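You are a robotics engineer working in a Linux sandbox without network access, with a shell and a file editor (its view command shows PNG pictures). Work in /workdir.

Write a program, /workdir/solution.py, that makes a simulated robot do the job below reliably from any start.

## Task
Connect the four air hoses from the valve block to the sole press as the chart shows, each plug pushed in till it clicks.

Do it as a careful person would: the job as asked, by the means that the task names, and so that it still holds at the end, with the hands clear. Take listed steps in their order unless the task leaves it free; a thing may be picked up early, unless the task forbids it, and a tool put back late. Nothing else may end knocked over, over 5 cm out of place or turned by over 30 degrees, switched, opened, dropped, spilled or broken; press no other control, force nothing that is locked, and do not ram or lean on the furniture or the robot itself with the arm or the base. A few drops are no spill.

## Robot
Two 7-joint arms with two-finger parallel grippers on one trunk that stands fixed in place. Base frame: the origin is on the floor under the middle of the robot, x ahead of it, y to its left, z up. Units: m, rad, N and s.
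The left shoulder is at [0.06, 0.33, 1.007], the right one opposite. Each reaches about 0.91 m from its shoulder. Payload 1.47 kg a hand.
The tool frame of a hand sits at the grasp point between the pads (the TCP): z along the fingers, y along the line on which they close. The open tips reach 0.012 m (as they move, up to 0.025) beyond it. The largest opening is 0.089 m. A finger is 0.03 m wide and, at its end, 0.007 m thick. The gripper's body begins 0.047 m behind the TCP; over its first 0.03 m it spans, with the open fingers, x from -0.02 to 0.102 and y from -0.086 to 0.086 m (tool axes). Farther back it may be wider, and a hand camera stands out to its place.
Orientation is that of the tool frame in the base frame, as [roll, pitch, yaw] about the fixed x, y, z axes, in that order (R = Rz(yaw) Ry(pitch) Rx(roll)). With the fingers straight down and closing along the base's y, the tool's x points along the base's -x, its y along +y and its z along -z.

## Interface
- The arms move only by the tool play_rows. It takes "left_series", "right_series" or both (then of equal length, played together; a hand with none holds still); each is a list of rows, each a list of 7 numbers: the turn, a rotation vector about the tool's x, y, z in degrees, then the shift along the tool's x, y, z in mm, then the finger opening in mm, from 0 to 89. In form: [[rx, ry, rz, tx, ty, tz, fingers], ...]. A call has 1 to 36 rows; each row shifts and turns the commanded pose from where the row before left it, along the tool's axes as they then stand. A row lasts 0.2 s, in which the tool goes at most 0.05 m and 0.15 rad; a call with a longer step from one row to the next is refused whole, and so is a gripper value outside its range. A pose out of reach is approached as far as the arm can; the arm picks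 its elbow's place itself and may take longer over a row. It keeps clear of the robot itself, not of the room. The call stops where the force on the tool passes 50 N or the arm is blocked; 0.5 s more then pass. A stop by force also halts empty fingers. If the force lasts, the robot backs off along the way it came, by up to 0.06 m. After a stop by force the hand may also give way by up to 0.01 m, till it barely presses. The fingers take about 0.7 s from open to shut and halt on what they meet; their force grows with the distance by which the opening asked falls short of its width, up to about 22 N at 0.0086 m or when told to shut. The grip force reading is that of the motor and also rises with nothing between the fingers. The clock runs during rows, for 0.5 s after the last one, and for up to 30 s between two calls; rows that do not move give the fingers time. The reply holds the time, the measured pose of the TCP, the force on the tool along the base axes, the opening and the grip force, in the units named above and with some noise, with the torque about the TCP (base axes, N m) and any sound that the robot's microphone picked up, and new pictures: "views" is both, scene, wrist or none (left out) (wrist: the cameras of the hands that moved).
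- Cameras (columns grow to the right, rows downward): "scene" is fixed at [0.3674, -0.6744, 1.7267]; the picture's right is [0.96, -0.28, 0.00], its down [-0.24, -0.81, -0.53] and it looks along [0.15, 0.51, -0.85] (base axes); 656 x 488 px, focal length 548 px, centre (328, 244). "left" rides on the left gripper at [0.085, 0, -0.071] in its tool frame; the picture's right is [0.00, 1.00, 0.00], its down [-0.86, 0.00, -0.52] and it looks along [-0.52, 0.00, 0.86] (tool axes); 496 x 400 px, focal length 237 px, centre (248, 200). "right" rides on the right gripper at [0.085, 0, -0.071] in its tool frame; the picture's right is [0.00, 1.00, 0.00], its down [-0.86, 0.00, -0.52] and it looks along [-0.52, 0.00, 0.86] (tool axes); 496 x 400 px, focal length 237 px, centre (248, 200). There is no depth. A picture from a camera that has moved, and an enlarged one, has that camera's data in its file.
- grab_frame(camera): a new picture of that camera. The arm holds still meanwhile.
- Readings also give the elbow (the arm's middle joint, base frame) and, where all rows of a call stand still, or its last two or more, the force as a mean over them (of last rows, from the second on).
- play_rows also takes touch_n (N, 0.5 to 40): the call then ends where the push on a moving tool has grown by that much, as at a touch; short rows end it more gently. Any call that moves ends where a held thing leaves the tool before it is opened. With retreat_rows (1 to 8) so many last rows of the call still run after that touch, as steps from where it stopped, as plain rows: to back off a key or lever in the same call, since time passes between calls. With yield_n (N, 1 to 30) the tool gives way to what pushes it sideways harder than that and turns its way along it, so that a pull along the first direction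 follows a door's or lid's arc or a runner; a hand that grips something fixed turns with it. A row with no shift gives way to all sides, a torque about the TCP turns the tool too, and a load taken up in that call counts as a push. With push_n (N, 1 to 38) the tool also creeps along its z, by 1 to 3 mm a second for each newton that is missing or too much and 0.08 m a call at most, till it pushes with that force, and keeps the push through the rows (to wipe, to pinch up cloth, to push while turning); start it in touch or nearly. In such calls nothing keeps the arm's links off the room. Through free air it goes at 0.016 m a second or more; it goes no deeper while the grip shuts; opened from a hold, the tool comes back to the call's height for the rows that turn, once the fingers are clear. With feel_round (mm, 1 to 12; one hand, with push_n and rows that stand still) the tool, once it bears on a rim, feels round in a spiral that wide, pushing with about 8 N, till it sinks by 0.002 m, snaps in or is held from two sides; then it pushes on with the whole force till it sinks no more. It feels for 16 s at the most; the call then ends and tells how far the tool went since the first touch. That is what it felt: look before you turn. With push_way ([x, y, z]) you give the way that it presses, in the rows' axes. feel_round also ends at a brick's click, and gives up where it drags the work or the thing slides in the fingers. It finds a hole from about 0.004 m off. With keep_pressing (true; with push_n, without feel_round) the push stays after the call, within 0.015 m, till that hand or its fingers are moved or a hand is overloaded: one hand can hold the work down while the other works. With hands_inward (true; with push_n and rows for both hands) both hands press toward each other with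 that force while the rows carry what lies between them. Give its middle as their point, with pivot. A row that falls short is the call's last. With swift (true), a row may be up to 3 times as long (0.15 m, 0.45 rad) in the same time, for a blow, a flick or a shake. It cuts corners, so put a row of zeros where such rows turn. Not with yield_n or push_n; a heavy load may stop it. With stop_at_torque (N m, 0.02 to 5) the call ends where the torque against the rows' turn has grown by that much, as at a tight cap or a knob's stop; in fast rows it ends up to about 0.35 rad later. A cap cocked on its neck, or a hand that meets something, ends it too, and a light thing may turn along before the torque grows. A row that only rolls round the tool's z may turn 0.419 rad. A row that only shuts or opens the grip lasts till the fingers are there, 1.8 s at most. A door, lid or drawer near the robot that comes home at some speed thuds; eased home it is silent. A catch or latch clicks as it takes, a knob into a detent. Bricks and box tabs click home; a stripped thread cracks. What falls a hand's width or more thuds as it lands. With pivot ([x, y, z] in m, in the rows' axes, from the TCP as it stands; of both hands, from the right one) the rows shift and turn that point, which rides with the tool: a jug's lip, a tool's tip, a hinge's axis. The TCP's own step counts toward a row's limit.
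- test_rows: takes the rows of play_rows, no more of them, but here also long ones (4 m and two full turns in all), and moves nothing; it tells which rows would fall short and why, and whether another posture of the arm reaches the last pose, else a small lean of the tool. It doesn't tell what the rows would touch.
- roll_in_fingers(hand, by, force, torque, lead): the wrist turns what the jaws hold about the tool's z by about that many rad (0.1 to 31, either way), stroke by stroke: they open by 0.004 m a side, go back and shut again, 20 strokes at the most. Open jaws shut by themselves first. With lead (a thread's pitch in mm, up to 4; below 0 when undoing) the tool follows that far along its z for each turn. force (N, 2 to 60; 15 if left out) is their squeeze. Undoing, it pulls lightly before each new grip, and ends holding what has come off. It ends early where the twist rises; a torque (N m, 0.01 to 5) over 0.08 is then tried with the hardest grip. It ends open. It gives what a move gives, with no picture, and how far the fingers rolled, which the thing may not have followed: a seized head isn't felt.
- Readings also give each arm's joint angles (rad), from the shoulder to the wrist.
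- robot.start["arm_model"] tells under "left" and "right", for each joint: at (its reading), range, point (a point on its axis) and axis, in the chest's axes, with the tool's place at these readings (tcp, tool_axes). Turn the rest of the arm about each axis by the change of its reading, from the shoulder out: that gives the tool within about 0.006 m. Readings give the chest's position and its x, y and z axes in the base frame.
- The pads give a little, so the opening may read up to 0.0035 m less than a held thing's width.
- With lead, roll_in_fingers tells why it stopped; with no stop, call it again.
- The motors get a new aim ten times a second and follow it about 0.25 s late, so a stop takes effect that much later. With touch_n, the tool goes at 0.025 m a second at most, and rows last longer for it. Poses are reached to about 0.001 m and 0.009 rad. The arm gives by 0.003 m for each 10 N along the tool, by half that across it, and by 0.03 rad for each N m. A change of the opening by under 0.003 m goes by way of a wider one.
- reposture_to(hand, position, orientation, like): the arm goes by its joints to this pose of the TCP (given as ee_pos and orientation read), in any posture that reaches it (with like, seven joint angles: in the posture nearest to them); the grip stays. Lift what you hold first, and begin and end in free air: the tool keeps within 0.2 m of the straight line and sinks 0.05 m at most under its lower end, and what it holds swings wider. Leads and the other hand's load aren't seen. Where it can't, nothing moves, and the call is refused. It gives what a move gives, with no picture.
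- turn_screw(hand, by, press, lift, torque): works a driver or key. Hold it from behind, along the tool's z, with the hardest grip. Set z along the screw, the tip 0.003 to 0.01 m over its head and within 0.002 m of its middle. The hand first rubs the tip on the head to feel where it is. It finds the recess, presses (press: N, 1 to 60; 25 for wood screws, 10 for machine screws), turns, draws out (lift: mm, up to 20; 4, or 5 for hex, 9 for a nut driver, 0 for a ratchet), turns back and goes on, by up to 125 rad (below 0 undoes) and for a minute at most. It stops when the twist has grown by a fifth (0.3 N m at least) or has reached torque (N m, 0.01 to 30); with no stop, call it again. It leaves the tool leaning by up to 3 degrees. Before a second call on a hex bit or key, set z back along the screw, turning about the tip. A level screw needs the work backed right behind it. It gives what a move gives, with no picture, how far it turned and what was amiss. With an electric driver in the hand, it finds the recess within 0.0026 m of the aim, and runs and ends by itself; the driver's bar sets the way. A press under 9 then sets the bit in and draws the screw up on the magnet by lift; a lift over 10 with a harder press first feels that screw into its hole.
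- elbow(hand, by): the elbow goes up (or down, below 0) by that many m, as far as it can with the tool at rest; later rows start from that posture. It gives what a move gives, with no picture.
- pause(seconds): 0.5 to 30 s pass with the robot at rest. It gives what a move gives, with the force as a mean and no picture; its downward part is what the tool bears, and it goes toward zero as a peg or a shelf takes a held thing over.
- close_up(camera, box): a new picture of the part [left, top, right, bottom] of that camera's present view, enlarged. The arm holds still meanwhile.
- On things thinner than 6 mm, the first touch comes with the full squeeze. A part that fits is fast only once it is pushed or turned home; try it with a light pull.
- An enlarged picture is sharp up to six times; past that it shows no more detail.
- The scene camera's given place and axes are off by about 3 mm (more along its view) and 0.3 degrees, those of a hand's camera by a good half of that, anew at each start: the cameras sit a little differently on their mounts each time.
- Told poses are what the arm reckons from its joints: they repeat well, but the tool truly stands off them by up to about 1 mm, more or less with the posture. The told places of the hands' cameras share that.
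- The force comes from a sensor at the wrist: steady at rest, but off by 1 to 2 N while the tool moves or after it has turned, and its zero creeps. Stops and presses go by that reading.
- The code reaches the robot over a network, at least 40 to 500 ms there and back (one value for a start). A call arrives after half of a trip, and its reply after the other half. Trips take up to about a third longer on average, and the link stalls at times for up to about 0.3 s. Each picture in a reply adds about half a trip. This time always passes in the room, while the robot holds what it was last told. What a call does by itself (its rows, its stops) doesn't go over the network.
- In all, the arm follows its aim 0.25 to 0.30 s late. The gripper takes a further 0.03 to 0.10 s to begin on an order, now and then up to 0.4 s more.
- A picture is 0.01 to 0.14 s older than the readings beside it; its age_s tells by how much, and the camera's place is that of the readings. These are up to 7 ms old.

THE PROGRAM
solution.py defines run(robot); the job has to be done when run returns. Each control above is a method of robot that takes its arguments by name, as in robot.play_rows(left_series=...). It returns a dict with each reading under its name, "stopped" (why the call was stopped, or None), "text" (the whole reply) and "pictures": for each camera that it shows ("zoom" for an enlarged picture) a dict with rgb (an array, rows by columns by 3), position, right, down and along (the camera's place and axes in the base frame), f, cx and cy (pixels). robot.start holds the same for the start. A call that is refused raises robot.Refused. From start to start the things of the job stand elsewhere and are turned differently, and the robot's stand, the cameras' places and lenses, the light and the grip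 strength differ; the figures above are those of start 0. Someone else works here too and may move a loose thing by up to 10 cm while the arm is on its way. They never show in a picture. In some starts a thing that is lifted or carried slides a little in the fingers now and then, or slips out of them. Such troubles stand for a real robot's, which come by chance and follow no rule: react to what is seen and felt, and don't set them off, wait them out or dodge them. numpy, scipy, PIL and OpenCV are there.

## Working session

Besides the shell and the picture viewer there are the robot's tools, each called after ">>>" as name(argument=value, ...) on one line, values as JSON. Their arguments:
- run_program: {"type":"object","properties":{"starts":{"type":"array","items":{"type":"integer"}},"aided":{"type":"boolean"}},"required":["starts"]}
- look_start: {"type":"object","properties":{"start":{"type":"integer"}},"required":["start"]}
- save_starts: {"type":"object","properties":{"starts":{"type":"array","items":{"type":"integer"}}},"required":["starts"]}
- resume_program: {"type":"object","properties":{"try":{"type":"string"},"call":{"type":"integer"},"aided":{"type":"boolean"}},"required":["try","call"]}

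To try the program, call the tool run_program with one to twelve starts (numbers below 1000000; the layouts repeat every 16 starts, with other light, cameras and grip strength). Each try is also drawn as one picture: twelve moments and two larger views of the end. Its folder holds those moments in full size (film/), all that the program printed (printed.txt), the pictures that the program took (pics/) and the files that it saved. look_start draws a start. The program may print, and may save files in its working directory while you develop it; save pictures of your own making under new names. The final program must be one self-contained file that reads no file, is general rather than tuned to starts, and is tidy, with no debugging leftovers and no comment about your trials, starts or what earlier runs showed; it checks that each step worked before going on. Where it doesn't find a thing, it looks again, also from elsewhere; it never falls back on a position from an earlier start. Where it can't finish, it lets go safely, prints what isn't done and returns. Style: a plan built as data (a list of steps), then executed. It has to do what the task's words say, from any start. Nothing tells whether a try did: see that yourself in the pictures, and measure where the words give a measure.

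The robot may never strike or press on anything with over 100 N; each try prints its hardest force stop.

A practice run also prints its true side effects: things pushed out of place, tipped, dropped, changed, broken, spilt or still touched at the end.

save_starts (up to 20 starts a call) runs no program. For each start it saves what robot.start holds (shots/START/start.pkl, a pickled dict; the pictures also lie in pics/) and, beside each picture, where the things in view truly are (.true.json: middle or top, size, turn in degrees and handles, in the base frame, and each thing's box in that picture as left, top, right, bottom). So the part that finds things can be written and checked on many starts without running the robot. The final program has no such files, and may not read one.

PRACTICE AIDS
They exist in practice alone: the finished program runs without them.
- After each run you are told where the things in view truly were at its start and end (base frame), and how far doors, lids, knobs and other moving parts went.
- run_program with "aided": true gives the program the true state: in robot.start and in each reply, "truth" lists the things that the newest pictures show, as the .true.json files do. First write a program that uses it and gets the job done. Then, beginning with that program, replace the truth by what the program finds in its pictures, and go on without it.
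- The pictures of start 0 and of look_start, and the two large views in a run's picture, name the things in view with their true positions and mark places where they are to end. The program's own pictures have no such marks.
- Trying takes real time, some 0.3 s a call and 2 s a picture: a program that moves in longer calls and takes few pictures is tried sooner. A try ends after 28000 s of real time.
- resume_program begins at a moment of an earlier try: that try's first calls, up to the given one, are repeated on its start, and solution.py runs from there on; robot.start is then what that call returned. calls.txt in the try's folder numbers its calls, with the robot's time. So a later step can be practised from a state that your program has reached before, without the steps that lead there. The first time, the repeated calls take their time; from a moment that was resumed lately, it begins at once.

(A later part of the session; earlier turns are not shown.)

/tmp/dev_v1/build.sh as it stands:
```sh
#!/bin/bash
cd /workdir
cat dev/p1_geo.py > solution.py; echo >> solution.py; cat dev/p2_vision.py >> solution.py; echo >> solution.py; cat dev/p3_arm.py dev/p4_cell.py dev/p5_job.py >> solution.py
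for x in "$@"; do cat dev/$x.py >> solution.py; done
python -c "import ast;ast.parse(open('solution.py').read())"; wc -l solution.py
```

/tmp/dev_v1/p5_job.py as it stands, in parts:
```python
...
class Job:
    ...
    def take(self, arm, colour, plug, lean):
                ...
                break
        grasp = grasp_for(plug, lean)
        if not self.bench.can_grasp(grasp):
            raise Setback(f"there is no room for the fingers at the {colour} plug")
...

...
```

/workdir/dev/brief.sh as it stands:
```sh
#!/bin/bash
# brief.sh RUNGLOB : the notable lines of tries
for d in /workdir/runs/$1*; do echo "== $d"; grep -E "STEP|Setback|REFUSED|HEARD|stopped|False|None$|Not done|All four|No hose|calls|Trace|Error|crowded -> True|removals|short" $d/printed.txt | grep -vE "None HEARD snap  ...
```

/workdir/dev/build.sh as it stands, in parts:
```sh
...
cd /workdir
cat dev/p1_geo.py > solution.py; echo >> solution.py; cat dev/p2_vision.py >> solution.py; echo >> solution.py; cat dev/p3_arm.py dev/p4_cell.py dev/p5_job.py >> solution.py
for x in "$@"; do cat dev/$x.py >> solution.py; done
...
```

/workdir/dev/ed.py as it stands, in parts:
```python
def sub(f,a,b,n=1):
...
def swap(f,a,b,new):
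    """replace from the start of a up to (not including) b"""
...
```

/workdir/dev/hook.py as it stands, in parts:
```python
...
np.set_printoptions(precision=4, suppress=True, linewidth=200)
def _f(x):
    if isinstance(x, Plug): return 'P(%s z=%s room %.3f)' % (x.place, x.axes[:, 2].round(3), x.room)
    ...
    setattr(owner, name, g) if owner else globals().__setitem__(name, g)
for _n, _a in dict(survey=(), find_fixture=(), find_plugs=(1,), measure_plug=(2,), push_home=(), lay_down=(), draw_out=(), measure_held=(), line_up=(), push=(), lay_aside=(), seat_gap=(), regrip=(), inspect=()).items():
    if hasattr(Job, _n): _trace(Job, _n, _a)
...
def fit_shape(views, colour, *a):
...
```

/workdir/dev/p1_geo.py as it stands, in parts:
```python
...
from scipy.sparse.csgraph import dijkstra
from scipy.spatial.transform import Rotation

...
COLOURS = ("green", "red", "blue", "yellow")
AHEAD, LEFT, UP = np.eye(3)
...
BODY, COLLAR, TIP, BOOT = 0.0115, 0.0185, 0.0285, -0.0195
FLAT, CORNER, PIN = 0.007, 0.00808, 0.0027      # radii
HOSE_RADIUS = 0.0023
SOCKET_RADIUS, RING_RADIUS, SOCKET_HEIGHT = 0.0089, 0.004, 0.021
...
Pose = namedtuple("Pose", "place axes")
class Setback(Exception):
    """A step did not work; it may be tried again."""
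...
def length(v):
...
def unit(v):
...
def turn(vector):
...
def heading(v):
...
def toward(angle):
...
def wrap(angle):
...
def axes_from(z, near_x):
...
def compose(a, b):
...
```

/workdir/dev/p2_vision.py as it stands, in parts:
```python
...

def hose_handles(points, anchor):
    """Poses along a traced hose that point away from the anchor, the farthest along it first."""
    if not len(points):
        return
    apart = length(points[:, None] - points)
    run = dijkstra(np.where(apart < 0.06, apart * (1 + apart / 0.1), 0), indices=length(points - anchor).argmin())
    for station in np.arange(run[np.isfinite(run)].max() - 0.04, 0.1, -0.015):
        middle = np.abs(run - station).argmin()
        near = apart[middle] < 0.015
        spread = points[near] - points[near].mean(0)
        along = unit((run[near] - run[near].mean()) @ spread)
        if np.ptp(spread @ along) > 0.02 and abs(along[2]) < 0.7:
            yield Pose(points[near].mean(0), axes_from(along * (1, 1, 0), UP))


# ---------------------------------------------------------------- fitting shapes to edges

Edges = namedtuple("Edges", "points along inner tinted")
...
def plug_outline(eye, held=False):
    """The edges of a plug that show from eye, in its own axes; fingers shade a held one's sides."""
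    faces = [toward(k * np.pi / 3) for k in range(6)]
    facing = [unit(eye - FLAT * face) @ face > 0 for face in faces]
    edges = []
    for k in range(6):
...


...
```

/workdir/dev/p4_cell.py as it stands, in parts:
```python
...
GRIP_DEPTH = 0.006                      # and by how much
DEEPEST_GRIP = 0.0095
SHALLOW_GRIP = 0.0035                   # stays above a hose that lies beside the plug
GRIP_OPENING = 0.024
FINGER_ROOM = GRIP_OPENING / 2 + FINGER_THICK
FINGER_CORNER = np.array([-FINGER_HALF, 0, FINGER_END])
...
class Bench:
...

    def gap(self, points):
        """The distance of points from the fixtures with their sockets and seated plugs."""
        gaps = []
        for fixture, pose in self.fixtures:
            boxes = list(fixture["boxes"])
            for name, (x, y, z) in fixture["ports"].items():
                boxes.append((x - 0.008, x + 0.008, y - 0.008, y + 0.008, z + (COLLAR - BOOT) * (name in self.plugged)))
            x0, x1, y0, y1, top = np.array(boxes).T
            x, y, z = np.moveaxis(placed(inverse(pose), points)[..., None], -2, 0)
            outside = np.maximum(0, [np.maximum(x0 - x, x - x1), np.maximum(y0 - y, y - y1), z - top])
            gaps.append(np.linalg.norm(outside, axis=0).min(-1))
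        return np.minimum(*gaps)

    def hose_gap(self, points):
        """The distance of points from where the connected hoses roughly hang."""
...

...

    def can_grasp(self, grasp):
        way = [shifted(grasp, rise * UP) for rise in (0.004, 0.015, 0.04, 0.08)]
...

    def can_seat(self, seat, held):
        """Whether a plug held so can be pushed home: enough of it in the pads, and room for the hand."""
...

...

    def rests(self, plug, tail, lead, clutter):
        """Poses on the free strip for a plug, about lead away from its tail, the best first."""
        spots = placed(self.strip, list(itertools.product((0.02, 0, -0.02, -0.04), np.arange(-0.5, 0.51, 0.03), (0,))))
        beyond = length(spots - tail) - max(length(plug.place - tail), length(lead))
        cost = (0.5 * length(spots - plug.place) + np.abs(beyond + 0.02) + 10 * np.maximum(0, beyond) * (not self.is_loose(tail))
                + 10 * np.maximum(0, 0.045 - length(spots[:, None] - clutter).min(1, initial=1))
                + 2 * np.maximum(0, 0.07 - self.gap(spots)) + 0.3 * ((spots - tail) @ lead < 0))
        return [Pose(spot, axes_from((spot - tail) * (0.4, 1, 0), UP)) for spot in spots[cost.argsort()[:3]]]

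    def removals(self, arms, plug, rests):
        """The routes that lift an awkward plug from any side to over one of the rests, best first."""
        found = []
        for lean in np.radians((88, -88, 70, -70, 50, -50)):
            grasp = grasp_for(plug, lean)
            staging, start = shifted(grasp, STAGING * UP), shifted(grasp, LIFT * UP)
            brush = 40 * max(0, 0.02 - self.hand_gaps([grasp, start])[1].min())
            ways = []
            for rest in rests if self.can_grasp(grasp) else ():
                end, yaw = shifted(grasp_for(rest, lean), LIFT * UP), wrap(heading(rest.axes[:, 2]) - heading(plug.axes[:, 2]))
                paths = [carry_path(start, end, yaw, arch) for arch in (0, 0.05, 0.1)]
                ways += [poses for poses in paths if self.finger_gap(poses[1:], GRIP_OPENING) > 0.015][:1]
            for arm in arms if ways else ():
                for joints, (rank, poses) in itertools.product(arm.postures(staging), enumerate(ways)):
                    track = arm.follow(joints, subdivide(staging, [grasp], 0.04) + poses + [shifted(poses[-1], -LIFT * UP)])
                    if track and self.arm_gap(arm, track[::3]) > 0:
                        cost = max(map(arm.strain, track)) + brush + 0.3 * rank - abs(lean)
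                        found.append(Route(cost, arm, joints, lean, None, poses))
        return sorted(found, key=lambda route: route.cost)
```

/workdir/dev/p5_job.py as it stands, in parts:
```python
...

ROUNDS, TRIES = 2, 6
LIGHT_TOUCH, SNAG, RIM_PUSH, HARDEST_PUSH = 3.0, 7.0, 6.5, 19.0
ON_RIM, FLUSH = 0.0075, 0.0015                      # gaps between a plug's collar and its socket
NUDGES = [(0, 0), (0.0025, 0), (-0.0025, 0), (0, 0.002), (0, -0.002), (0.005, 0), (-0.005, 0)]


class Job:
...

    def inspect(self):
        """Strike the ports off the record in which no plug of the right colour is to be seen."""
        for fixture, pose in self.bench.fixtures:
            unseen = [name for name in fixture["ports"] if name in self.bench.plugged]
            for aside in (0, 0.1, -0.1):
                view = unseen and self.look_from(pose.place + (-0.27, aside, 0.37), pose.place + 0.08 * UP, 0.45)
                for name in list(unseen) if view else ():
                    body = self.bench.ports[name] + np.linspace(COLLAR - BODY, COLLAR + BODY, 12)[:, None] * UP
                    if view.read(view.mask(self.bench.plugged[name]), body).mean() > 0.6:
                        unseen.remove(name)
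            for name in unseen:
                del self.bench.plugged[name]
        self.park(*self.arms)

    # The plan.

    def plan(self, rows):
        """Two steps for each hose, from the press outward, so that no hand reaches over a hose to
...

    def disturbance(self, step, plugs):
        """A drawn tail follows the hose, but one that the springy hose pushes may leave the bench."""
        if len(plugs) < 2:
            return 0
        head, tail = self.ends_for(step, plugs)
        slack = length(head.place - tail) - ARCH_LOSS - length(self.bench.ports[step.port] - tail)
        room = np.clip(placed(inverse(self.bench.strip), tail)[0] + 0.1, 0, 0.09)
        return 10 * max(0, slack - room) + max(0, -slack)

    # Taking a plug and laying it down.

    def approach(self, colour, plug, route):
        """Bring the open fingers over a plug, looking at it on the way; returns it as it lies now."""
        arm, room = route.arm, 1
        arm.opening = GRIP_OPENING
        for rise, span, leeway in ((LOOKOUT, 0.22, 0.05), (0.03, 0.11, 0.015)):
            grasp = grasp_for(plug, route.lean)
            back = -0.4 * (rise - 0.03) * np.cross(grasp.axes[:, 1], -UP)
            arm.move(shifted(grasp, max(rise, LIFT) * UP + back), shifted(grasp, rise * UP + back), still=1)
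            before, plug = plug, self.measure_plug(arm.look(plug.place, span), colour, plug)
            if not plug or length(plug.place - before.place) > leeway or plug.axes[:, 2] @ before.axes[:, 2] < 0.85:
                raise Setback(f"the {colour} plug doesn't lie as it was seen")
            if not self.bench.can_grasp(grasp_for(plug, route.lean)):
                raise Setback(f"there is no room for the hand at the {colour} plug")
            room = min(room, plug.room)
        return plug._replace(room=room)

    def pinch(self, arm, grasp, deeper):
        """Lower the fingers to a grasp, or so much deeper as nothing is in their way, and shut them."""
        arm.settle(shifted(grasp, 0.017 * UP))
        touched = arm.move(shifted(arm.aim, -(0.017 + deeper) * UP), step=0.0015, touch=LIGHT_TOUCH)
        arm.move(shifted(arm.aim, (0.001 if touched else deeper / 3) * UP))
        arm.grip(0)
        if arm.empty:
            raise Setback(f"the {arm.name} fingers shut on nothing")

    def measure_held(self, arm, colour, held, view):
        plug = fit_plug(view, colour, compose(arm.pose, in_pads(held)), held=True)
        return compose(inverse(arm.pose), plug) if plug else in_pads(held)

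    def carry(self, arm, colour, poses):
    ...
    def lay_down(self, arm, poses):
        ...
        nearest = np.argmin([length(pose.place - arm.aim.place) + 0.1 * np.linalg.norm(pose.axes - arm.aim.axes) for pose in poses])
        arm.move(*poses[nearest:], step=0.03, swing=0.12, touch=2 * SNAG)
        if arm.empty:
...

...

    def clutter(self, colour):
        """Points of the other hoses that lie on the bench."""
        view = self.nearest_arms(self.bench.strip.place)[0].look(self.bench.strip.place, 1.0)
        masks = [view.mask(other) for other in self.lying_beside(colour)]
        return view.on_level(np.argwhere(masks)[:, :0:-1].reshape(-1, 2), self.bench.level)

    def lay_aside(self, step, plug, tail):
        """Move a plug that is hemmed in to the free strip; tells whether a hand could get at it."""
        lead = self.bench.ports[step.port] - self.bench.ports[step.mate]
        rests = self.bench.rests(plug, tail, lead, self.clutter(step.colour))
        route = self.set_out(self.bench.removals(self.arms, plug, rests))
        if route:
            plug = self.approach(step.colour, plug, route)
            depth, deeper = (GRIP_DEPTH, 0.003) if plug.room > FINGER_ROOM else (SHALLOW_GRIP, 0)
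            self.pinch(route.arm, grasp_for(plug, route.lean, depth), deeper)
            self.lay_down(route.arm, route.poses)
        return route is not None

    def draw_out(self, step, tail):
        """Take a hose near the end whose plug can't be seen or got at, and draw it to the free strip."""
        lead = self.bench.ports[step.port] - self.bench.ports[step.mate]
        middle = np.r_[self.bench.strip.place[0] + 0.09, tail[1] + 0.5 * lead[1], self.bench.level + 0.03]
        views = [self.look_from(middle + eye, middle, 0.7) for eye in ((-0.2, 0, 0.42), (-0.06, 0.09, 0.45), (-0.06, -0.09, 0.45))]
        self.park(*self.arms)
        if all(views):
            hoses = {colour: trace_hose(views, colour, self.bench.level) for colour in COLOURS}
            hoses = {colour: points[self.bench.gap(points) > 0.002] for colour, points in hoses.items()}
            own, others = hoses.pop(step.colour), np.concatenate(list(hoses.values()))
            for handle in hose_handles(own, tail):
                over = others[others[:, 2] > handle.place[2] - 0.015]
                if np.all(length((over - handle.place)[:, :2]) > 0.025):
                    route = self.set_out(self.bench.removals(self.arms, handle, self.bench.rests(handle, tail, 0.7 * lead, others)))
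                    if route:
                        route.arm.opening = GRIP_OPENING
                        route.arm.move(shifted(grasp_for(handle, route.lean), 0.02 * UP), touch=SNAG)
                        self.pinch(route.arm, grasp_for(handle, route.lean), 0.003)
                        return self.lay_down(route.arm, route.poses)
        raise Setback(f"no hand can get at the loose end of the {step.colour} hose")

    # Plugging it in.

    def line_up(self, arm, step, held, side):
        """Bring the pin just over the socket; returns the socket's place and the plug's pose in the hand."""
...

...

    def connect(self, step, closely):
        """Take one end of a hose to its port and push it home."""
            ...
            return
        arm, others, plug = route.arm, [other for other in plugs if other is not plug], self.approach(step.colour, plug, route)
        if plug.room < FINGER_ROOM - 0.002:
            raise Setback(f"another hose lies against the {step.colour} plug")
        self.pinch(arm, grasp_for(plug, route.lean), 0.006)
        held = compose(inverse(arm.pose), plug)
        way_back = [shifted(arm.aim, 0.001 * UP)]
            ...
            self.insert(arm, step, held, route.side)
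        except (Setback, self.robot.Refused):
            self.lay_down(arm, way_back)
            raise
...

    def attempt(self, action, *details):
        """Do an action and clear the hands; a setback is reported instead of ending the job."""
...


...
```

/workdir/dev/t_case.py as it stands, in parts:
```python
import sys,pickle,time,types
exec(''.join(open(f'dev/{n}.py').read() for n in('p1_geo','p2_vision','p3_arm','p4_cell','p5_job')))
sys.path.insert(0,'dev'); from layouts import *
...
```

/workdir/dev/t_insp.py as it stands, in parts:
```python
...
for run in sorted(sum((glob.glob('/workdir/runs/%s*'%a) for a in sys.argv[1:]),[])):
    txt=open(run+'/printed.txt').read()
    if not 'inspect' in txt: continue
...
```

View /tmp/m.png

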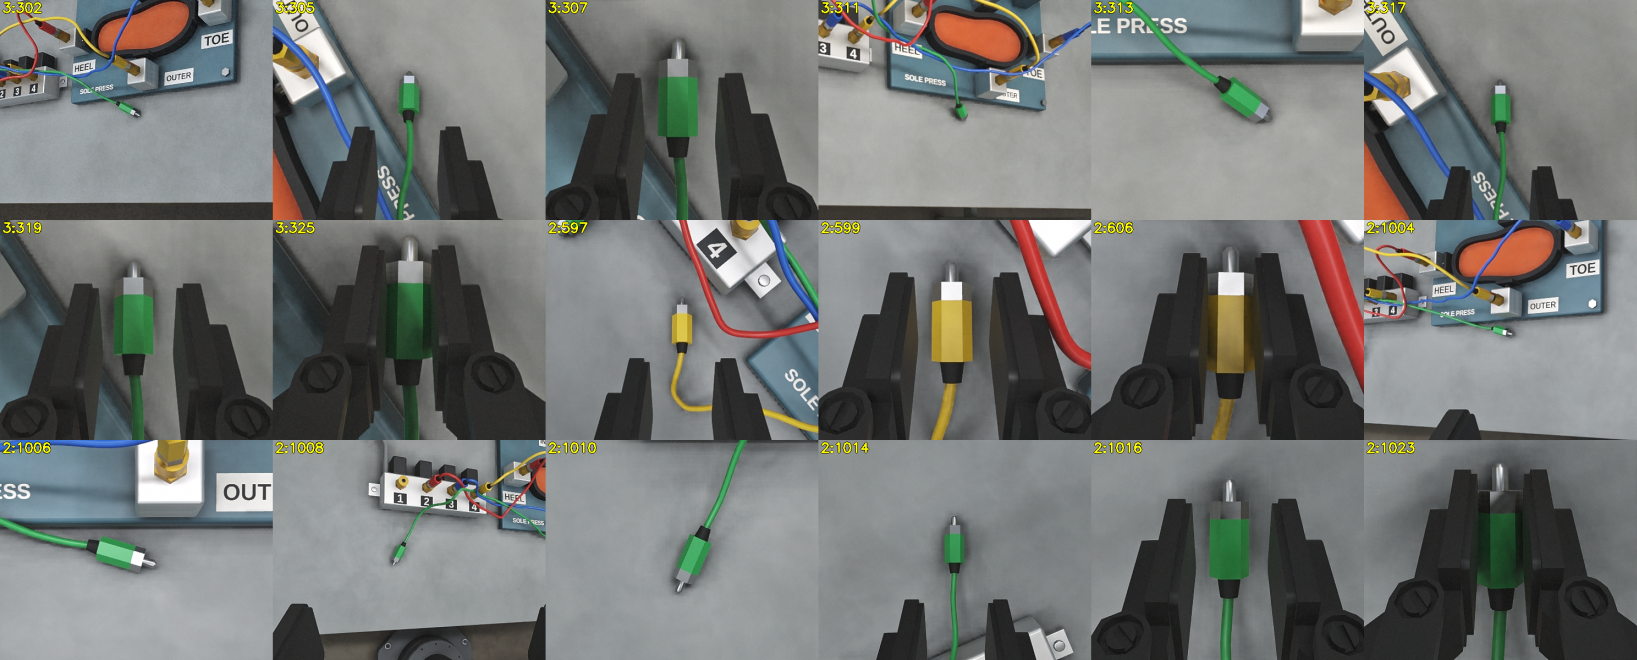

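```bash
cd /workdir && cat dev/ed.py && python - <<'E'
import sys; sys.path.insert(0,'dev')
from ed import *
# vision
sub('p2_vision','''    facing = [unit(eye - FLAT * face) @ face > 0 for face in faces]
''','''    facing = faces @ eye >= min(FLAT, max(faces @ eye))
''')
sub('p2_vision','''    faces = [toward(k * np.pi / 3) for k in range(6)]
''','''    faces = np.array([toward(k * np.pi / 3) for k in range(6)])
''')
swap('p2_vision','def hose_handles','# ---------------------------------------------------------------- fitting','''def hose_handles(points, anchor):
    """Poses on a traced hose near its far end from the anchor, each with its run from there."""
    if not len(points):
        return
    apart = length(points[:, None] - points)
    links = np.where(apart < 0.06, apart * (1 + apart / 0.1), 0)
    run = dijkstra(links, indices=length(points - anchor).argmin())
    end = run[np.isfinite(run)].max()
    for station in np.arange(end - 0.055, max(0.16, end - 0.2), -0.015):
        near = apart[np.abs(run - station).argmin()] < 0.015
        spread = points[near] - points[near].mean(0)
        along = unit((run[near] - run[near].mean()) @ spread)
        if np.ptp(spread @ along) > 0.02 and abs(along[2]) < 0.7:
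            yield Pose(points[near].mean(0), axes_from(along * (1, 1, 0), UP))


''')
sub('p2_vision','''near its far end from the anchor, each with its run from there."""''','''near its far end from the anchor, the farthest first."""''')
# cell
swap('p4_cell','    def gap(self, points)','    def hose_gap','''    def gap(self, points):
        """The distance of points from the fixtures with their sockets and seated plugs."""
        tops = [port + (COLLAR - BOOT) * (name in self.plugged) * UP for name, port in self.ports.items()]
        off = points[..., None, :] - tops
        gaps = [np.hypot(*np.maximum(0, [length(off[..., :2]) - SOCKET_RADIUS, off[..., 2]])).min(-1)]
        for fixture, pose in self.fixtures:
            x0, x1, y0, y1, top = np.array(fixture["boxes"]).T
            x, y, z = np.moveaxis(placed(inverse(pose), points)[..., None], -2, 0)
            outside = np.maximum(0, [np.maximum(x0 - x, x - x1), np.maximum(y0 - y, y - y1), z - top])
            gaps.append(np.linalg.norm(outside, axis=0).min(-1))
        return np.min(gaps, axis=0)

''')
swap('p4_cell','    def can_grasp','    def can_seat','''    def leeway(self, grasp):
        """How far the fingers and the hand stay from anything solid on their way down to a grasp."""
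        way = [shifted(grasp, rise * UP) for rise in (0.004, 0.015, 0.04, 0.08)]
        return min(self.finger_gap(way, GRIP_OPENING), self.hand_gaps(way)[0].min() / 2)

    def free_grasp(self, plug, lean, shifts, depth=GRIP_DEPTH):
        """The grasp for a plug, with one of the shifts where a fixture is near; None if there is no room."""
        axes = axes_from(plug.axes[:, 2], UP)
        grasps = [shifted(grasp_for(plug, lean, depth), axes @ (0, *shift)) for shift in shifts]
        leeways = np.minimum([self.leeway(grasp) for grasp in grasps], 0.004)
        best = np.argmax(leeways - 0.06 * length(shifts) + (leeways > 0.001))
        return grasps[best] if leeways[best] > 0.001 else None

''')
sub('p4_cell','''            grasp = grasp_for(plug, lean)
            carries = self.can_grasp(grasp) and self.carries(grasp, compose(inverse(grasp), plug), port, tail)''','''            grasp = self.free_grasp(plug, lean, SIDE_SHIFTS)
            carries = grasp and self.carries(grasp, held_at(lean, GRIP_DEPTH), port, tail)''')
swap('p4_cell','\n    def rests','            for arm in arms if ways','''    def rests(self, plug, tail, lead, clutter):
        """Poses on the free strip for a plug, about lead away from its tail, the best first."""
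        grid = itertools.product(np.arange(-0.05, 0.035, 0.01), np.arange(-0.5, 0.51, 0.02), (0,))
        spots = placed(self.strip, list(grid))
        ways = unit((spots - tail) * (0.3, 1, 0))
        bodies = spots + np.array([-0.015, 0, 0.015])[:, None, None] * ways
        room = KDTree(np.r_[clutter, [-UP]]).query(bodies)[0].min(0)
        beyond = length(spots - tail) - max(length(plug.place - tail), length(lead))
        cost = (0.5 * length(spots - plug.place) + np.abs(beyond + 0.02)
                + 40 * np.maximum(0, beyond) * (not self.is_loose(tail))
                + 30 * np.maximum(0, 0.026 - room) + 5 * np.maximum(0, 0.045 - room)
                + 10 * np.maximum(0, 0.04 - self.gap(spots))
                + 4 * np.maximum(0, 0.09 - self.gap(spots + 0.08 * UP))
                + 4 * np.maximum(0, 0.12 - (spots - tail) @ unit(lead)))
        return [Pose(spots[k], axes_from(ways[k], UP)) for k in cost.argsort()[[0, 2, 6]]]

    def removals(self, arms, plug, rests, shifts):
        """The routes that lift an awkward plug from any side to over one of the rests, best first."""
        found = []
        for lean in np.radians((88, -88, 70, -70, 50, -50, 40)):
            grasp = self.free_grasp(plug, lean, shifts)
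            if grasp is None:
                continue
            staging, start = shifted(grasp, STAGING * UP), shifted(grasp, LIFT * UP)
            hold = compose(inverse(Pose(plug.place, axes_from(plug.axes[:, 2], UP))), grasp)
            risk = (25 * max(0, 0.02 - self.hand_gaps([grasp, start])[1].min()) - 0.7 * abs(lean)
                    + 150 * max(0, 0.007 - self.leeway(grasp))
                    + 15 * length(grasp.place - grasp_for(plug, lean).place))
            ways = []
            for rest in rests:
                end = shifted(compose(rest, hold), LIFT * UP)
                yaw = wrap(heading(rest.axes[:, 2]) - heading(plug.axes[:, 2]))
                paths = [carry_path(start, end, yaw, arch) for arch in (0, 0.05, 0.1)]
                ways += [poses for poses in paths if self.finger_gap(poses[1:], GRIP_OPENING) > 0.008][:1]
''')
sub('p4_cell','''                        cost = max(map(arm.strain, track)) + brush + 0.3 * rank - abs(lean)
''','''                        cost = max(map(arm.strain, track)) + risk + 0.3 * rank
''')
sub('p4_cell','DEEPEST_GRIP = 0.0095','DEEP_GRIP = 0.008')
sub('p4_cell','''FINGER_ROOM = ''','''SIDE_SHIFTS = [(0, 0), (0.0025, 0), (-0.0025, 0)]      # of a grasp, across and along the plug
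ALL_SHIFTS = ([(aside, along) for along in (0, 0.006, -0.006) for aside, _ in SIDE_SHIFTS]
              + [(2 * aside, -0.032) for aside, _ in SIDE_SHIFTS])      # these take the hose
FINGER_ROOM = ''')
sub('p1_geo','from scipy.spatial.transform','from scipy.spatial import KDTree\nfrom scipy.spatial.transform')
# job
swap('p5_job','    def inspect','    # The plan.','''    def inspect(self):
        """Strike the ports off the record in which no plug of the right colour is to be seen."""
        body = np.array([[(0, y, z) for z in np.linspace(0.013, 0.027, 8)] for y in (-0.004, 0, 0.004)])
        for fixture, pose in self.bench.fixtures:
            doubtful = {name: [] for name in fixture["ports"] if name in self.bench.plugged}
            for aside in (0, 0.1, -0.1):
                view = doubtful and self.look_from(pose.place + (-0.27, aside, 0.37), pose.place + 0.08 * UP, 0.45)
                for name, shares in list(doubtful.items()) if view else ():
                    mask = view.mask(self.bench.plugged[name])
                    shares.append(view.read(mask, self.bench.ports[name] + body).mean(1).max())
                    if shares[-1] > 0.7:
                        del doubtful[name]
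            for name, shares in doubtful.items():
                if shares and np.mean(shares) < 0.12:
                    del self.bench.plugged[name]

''')
swap('p5_job','    def disturbance','    def measure_held','''    def disturbance(self, step, plugs):
        """A drawn tail follows the hose, but one that the springy hose pushes may leave the bench."""
        if len(plugs) < 2:
            return 0
        head, tail = self.ends_for(step, plugs)
        slack = length(head.place - tail) - ARCH_LOSS - length(self.bench.ports[step.port] - tail)
        room = max(0, placed(inverse(self.bench.strip), tail)[0] + 0.1)
        return 10 * max(0, 0.4 * slack - room) + max(0.3 * slack, -slack)

    # Taking a plug and laying it down.

    def approach(self, colour, plug, route, shifts):
        """Bring the open fingers over a plug, looking at it on the way; returns it as it lies now."""
        arm, room = route.arm, 1
        arm.opening = GRIP_OPENING
        for rise, span, leeway in ((LOOKOUT, 0.22, 0.05), (0.03, 0.11, 0.015)):
            grasp = self.grasp(colour, plug, route.lean, shifts)
            back = -0.4 * (rise - 0.03) * np.cross(grasp.axes[:, 1], -UP)
            arm.move(shifted(grasp, max(rise, LIFT) * UP + back), shifted(grasp, rise * UP + back), still=1)
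            before, plug = plug, self.measure_plug(arm.look(plug.place, span), colour, plug)
            if not plug or length(plug.place - before.place) > leeway or plug.axes[:, 2] @ before.axes[:, 2] < 0.85:
                raise Setback(f"the {colour} plug doesn't lie as it was seen")
            room = min(room, plug.room)
        return plug._replace(room=room)

    def grasp(self, colour, plug, lean, shifts):
        grasp = self.bench.free_grasp(plug, lean, shifts)
        if grasp is None:
            raise Setback(f"there is no room for the hand at the {colour} plug")
        return grasp

    def pinch(self, arm, grasp, deeper):
        """Lower the fingers to a grasp, or so much deeper as nothing is in their way, and shut them."""
        arm.settle(shifted(grasp, 0.017 * UP))
        bottom = shifted(arm.aim, -(0.017 + deeper) * UP)
        for _ in range(3):      # a hose or a plug that is touched too early may yet give way
            touched = arm.move(bottom, step=0.0015, touch=LIGHT_TOUCH)
            if not touched or arm.pose.place[2] < grasp.place[2] + 0.002:
                break
        arm.move(shifted(arm.aim, (0.001 if touched else deeper / 3) * UP))
        arm.grip(0)
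        if arm.empty:
            raise Setback(f"the {arm.name} fingers shut on nothing")

''')
sub('p4_cell','def free_grasp(self, plug, lean, shifts, depth=GRIP_DEPTH):','def free_grasp(self, plug, lean, shifts):')
sub('p4_cell','shifted(grasp_for(plug, lean, depth), axes','shifted(grasp_for(plug, lean), axes')
sub('p5_job','swing=0.12, touch=2 * SNAG)','swing=0.12, touch=SNAG)')
sub('p5_job','= 3.0, 7.0, 6.5, 19.0','= 3.0, 6.0, 6.5, 21.0')
swap('p5_job','    def clutter','    # Plugging it in.','''    def clutter(self, colour):
        """Points of the other hoses that lie on the bench."""
        points = [np.zeros((0, 3))]
        for view in itertools.islice(self.bench_views([], False), 3 * bool(self.lying_beside(colour))):
            points += [view.on_level(np.argwhere(view.mask(other))[:, ::-1], self.bench.level + HOSE_RADIUS)
                       for other in self.lying_beside(colour)]
        return np.concatenate(points)

    def lay_aside(self, step, plug, tail):
        """Move a plug that is hemmed in to the free strip; tells whether a hand could get at it."""
        lead = self.bench.ports[step.port] - self.bench.ports[step.mate]
        rests = self.bench.rests(plug, tail, lead, self.clutter(step.colour))
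        route = self.set_out(self.bench.removals(self.arms, plug, rests, ALL_SHIFTS))
        if route:
            plug = self.approach(step.colour, plug, route, ALL_SHIFTS)
            deeper = 0.004 if plug.room > FINGER_ROOM else SHALLOW_GRIP - GRIP_DEPTH
            self.pinch(route.arm, self.grasp(step.colour, plug, route.lean, ALL_SHIFTS), deeper)
            self.lay_down(route.arm, route.poses)
        return route is not None

    def draw_out(self, step, tail):
        """Take a hose near the end whose plug can't be seen or got at, and draw it to the free strip."""
        bench = self.bench
        lead = bench.ports[step.port] - bench.ports[step.mate]
        middle = np.r_[bench.strip.place[0] + 0.09, tail[1] + 0.5 * lead[1], bench.level + 0.03]
        eyes = (-0.2, 0, 0.42), (-0.06, 0.09, 0.45), (-0.06, -0.09, 0.45)
        views = [self.look_from(middle + eye, middle, 0.7) for eye in eyes]
        self.park(*self.arms)
        hoses = [trace_hose(views, colour, bench.level) if all(views) else np.zeros((0, 3)) for colour in COLOURS]
        hoses = [points[bench.gap(points) > 0.002] for points in hoses]
        own, others = hoses.pop(COLOURS.index(step.colour)), np.concatenate(hoses)
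        for handle in hose_handles(own, tail):
            over = others[others[:, 2] > handle.place[2] - 0.015]
            if np.all(length((over - handle.place)[:, :2]) > 0.025):
                rests = bench.rests(handle, tail, 0.15 * unit(lead), others)
                route = self.set_out(bench.removals(self.arms, handle, rests, SIDE_SHIFTS))
                if route:
                    grasp, route.arm.opening = self.grasp(step.colour, handle, route.lean, SIDE_SHIFTS), GRIP_OPENING
                    route.arm.move(shifted(grasp, 0.02 * UP), touch=SNAG)
                    self.pinch(route.arm, grasp, 0.006)
                    return self.lay_down(route.arm, route.poses)
        raise Setback(f"no hand can get at the loose end of the {step.colour} hose")

''')
sub('p5_job','(0.001 if touched else deeper / 3) * UP','(0.001 if touched else max(0, deeper) / 3) * UP')
sub('p5_job','arm.pose.place[2] < grasp.place[2] + 0.002','arm.pose.place[2] < grasp.place[2] + 0.002 - min(0, deeper)')
swap('p5_job','    def line_up','    def connect','''    def line_up(self, arm, step, held, side, entry):
        """Bring the pin just over the socket, going down so far beside it as entry says.

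        Returns the socket's place and the plug's pose in the hand.
        """
        socket, views = Pose(self.bench.ports[step.port], np.eye(3)), []
        places = [socket.place]
        for gap, span, reaches in ((HOVER - PIN_LENGTH, 0.15, (0.005, 0.003, 0.0015, 0.0008)),
                                   (0.007, 0.105, (0.002, 0.0012, 0.0007))):
            seat = seat_for(socket.place, held, side)
            if not self.bench.can_seat(seat, held):
                raise Setback(f"the {step.colour} plug sits badly in the fingers")
            poses = [shifted(seat, (gap + PIN_LENGTH) * UP)]
            beside = shifted(poses[0], entry * toward(side))
            if views and entry and self.bench.can_seat(shifted(beside, -0.005 * UP), held):
                poses = [shifted(poses[0], 0.09 * UP), shifted(beside, 0.09 * UP), beside] + poses
            self.carry(arm, step.colour, poses)
            views.append(arm.look(socket.place + (gap / 2 + 0.012) * UP, span))
            held = self.measure_held(arm, step.colour, held, views[-1])
            seen, support = fit_shape(views, "brass", socket_outline, socket, (0.003,) * 3 + (1e-4,) * 3, reaches)
            socket = seen if support > 0.35 else socket
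            places.append(socket.place)
        # The camera is least sure along its view, so there the three measures vote.
        return socket.place + np.median((places - socket.place) @ toward(side)) * toward(side), held

    def push(self, arm, seat):
        """Push the plug down, giving way to side forces; tells whether it clicked."""
        arm.move(arm.aim, still=2)
        free, inward, clicks = arm.force, toward(heading(arm.shoulder - seat.place)), arm.heard.count("snap")
        by = -(0.005 if arm.pose.place[2] - seat.place[2] > PIN_LENGTH else 0.003) * UP
        for _ in range(20):
            arm.move(shifted(arm.aim, by), step=0.003, still=2)
            load, short = arm.force - free, arm.pose.place[2] - seat.place[2]
            most, feed = (RIM_PUSH, 0.0015) if short > ON_RIM else (HARDEST_PUSH, 0.0022)
            if arm.heard.count("snap") > clicks or not arm.holding or short < -0.002 or load[2] > most:
                break
            by = np.r_[np.clip(0.00035 * load[:2], -0.001, 0.001), -feed] + 0.27 * feed * inward * (load[2] > 1.5)
        for _ in range(5):
            load = arm.force - free
            if length(load) > 2.5:
                by = load * (0.0003, 0.0003, 0.0007) - 0.0002 * load[2] * inward
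                arm.move(shifted(arm.aim, by), step=0.004, still=2)
        return arm.heard.count("snap") > clicks

    def push_home(self, arm, colour, socket, held, side):
        """Push a lined-up plug in, with a new grip where it stops half way; tells how it ended."""
        for regrips in range(3):
            if self.push(arm, seat_for(socket, held, side)):
                return "home"
            before, held = held, self.measure_held(arm, colour, held, arm.look(socket + 0.015 * UP, 0.1))
            plug = compose(arm.pose, held)
            gap = placed(plug, COLLAR * UP) - socket
            if gap[2] > ON_RIM or length(gap[:2]) > 0.004 or plug.axes[2, 2] > -0.97:
                return "missed"
            if gap[2] < FLUSH:
                return "home"
            if regrips == 2 or regrips and length(held.place - before.place) < 0.002:
                return "jammed"
            arm.grip(GRIP_OPENING)
            socket, held = socket + gap * (1, 1, 0), held_at(np.arccos(held.axes[2, 2]), DEEP_GRIP)
            arm.settle(seat_for(socket + gap[2] * UP, held, side))
            arm.grip(0)

    def insert(self, arm, step, held, side):
        """After a miss the aim is nudged. A jam is taken for a hose under the plug's collar, so the
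        plug then comes in from the side."""
        misses, entries = 0, itertools.cycle(ENTRIES)
        for count in range(len(NUDGES)):
            socket, held = self.line_up(arm, step, held, side, next(entries) if count > min(misses, 2) else 0)
            socket = socket + turn(side * UP) @ np.r_[NUDGES[misses], 0]
            arm.settle(seat_for(socket + (PIN_LENGTH + 0.002) * UP, held, side))
            outcome = self.push_home(arm, step.colour, socket, held, side)
            if outcome == "home":
                return
            misses += outcome == "missed"
            arm.move(shifted(arm.aim, 0.02 * UP), step=0.004)
        raise Setback(f"the {step.colour} plug didn't click into {step.port}")

''')
sub('p5_job','''(0.005, 0), (-0.005, 0)]
''','''(0.005, 0), (-0.005, 0)]
ENTRIES = (0.04, -0.03, 0.06)                       # from the socket toward the hand
''')
sub('p5_job','''        arm, others, plug = route.arm, [other for other in plugs if other is not plug], self.approach(step.colour, plug, route)
''','''        arm, others = route.arm, [other for other in plugs if other is not plug]
        plug = self.approach(step.colour, plug, route, SIDE_SHIFTS)
''')
sub('p5_job','''        self.pinch(arm, grasp_for(plug, route.lean), 0.006)
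''','''        lies_flat = abs(plug.axes[2, 2]) < 0.1
        self.pinch(arm, self.grasp(step.colour, plug, route.lean, SIDE_SHIFTS), 0.006 if lies_flat else 0.003)
''')
s=open('dev/p5_job.py').read()
s=s[:s.index('    def attempt')]+'''    # Carrying the plan out.

    def attempt(self, action, *details):
        """Do an action and clear the hands; whatever goes wrong is reported instead of ending the job."""
        for deed in (lambda: action(*details), lambda: self.park(*self.arms)):
            try:
                deed()
            except Exception as trouble:
                print(f"Setback: {trouble}.")

    def execute(self, steps):
        """Work through the steps, going back to any whose plug has come out; returns those left undone."""
        tries = dict.fromkeys(steps, 0)
        for limit in TRIES:
            while due := [step for step in steps if step.port not in self.bench.plugged and tries[step] < limit]:
                for arm in self.arms:
                    arm.heard = ""
                self.attempt(self.connect, due[0], tries[due[0]] > 0)
                tries[due[0]] += 1
                if any("pop" in arm.heard for arm in self.arms):
                    self.attempt(self.inspect)
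            self.attempt(self.inspect)
            if len(self.bench.plugged) == len(steps):
                break
        return [step for step in steps if step.port not in self.bench.plugged]


def run(robot):
    job = Job(robot)
    try:
        steps = job.plan(job.survey())
    except (Setback, robot.Refused) as trouble:
        print(f"No hose is connected: {trouble}.")
        return
    undone = [f"{step.colour} to {step.port}" for step in job.execute(steps)]
    print(f"Not done: {', '.join(undone)}." if undone else "All four hoses are connected.")
'''
s=s.replace('ROUNDS, TRIES = 2, 6','TRIES = (8, 12, 15)                                 # for each step, by the end of each round')
s=s.replace('''        except (Setback, self.robot.Refused):
            self.lay_down''','''        except Exception:
            self.lay_down''')
open('dev/p5_job.py','w').write(s)
# hook: quiet
s=open('dev/hook.py').read()
s=s.replace("def _f(x):","""import builtins, sys
_TR = open('trace.txt', 'w')
def print(*a):
    builtins.print(*a, file=_TR, flush=True)
    if sys.exc_info()[0] not in (None, Setback) and str(a[0]).startswith('Setback'): builtins.print(traceback.format_exc(), file=_TR)
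    if str(a[0])[:1] not in ' #': builtins.print(*a)
def _f(x):""",1)
s=s.replace("seat_gap=(), regrip=(), ","")
open('dev/hook.py','w').write(s)
E
ls runs/016_start3 runs/016_start3/*/ -d; find runs/016_start3 -name log.pkl; python --version
cat > /tmp/t.py <<'E'
import sys; sys.path.insert(0,'dev')
from t_case import *
for s,b,plug,port,tail in cases():
    t=time.time();r=b.best_routes(arms,plug,port,tail);rs=b.rests(plug,tail,b.ports[port]-tail,np.zeros((0,3)));m=b.removals(arms,plug,rs,ALL_SHIFTS)
    f=lambda r:[(x.arm.name[0],round(float(x.cost),1),round(np.degrees(x.lean)),(plug.axes.T@(b.free_grasp(plug,x.lean,ALL_SHIFTS).place-grasp_for(plug,x.lean).place))[1:]*1000) for x in r[:2]]
    print(s,'%.1f'%(time.time()-t),f(r),f(m),rs[0].place-b.ports['OUTER'])
E
OMP_NUM_THREADS=1 python /tmp/t.py
```

```text
def sub(f,a,b,n=1):
    f='/workdir/dev/'+f+'.py';s=open(f).read(); assert s.count(a)>=1,(f,a); open(f,'w').write(s.replace(a,b,n))
def swap(f,a,b,new):
    """replace from the start of a up to (not including) b"""
    f='/workdir/dev/'+f+'.py';s=open(f).read();i=s.index(a);j=s.index(b,i+1) if b else len(s);open(f,'w').write(s[:i]+new+s[j:])
runs/016_start3
runs/016_start3/film/
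runs/016_start3/pics/
runs/016_start3/log.pkl
Python 3.13.15
2 0.8 [] [('l', 0.5, 70, array([  0., -32.])), ('l', 0.6, 88, array([  5., -32.]))] [-0.11   0.03  -0.065]
4 1.0 [] [('r', -0.2, -88, array([  5., -32.])), ('l', -0.2, -88, array([  5., -32.]))] [-0.11   0.03  -0.065]
9 0.8 [] [('r', -0.5, -88, array([2.5, 6. ])), ('l', -0.5, -88, array([2.5, 6. ]))] [-0.1    0.05  -0.065]
6 1.0 [] [('l', -0.5, -70, array([ 2.5, -0. ])), ('r', -0.4, -70, array([ 2.5, -0. ]))] [-0.1    0.05  -0.065]
6 1.1 [] [('l', -0.8, -70, array([0., 0.])), ('l', -0.8, -88, array([0., 0.]))] [-0.1    0.05  -0.065]
7 0.9 [] [('r', -0.4, -88, array([2.5, 6. ])), ('l', -0.4, -88, array([2.5, 6. ]))] [-0.1    0.05  -0.065]
```

```bash
cd /workdir && python - <<'E'
import sys; sys.path.insert(0,'dev')
from ed import *
sub('p5_job','''        return compose(inverse(arm.pose), plug) if plug else in_pads(held)
''','''        seen = plug and compose(inverse(arm.pose), plug)
        return seen if seen and grip_depth(seen) > 0 else in_pads(held)
''')
E
sed -i 's/printed.txt/trace.txt/' dev/brief.sh dev/t_insp.py; grep -l printed.txt dev/*; OMP_NUM_THREADS=1 python dev/t_plan.py 0 4 7 9 11 12 | grep yellow; bash dev/build.sh hook
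```

```text
dev/t_two.py
dev/t_vis.py
0 yellow OUTER [ 0.54 -0.47  0.75] -84 0.4s [('r', 1.3, 45, 240), ('r', 6.2, 45, 220)]
0 yellow 4 [ 0.51 -0.07  0.75] 92 0.4s [('r', 1.3, 45, 160)]
4 yellow OUTER [ 0.44 -0.43  0.75] -108 0.4s [('r', 1.1, 45, 240), ('r', 2.7, 45, 240)]
1584 solution.py
Traceback (most recent call last):
  File "/workdir/dev/t_plan.py", line 18, in <module>
    if not r: r=b.removals(arms,plug,b.rests(plug,tail,plug.place-tail,np.zeros((0,3))))
                ~~~~~~~~~~^^^^^^^^^^^^^^^^^^^^^^^^^^^^^^^^^^^^^^^^^^^^^^^^^^^^^^^^^^^^^^
TypeError: Bench.removals() missing 1 required positional argument: 'shifts'
```

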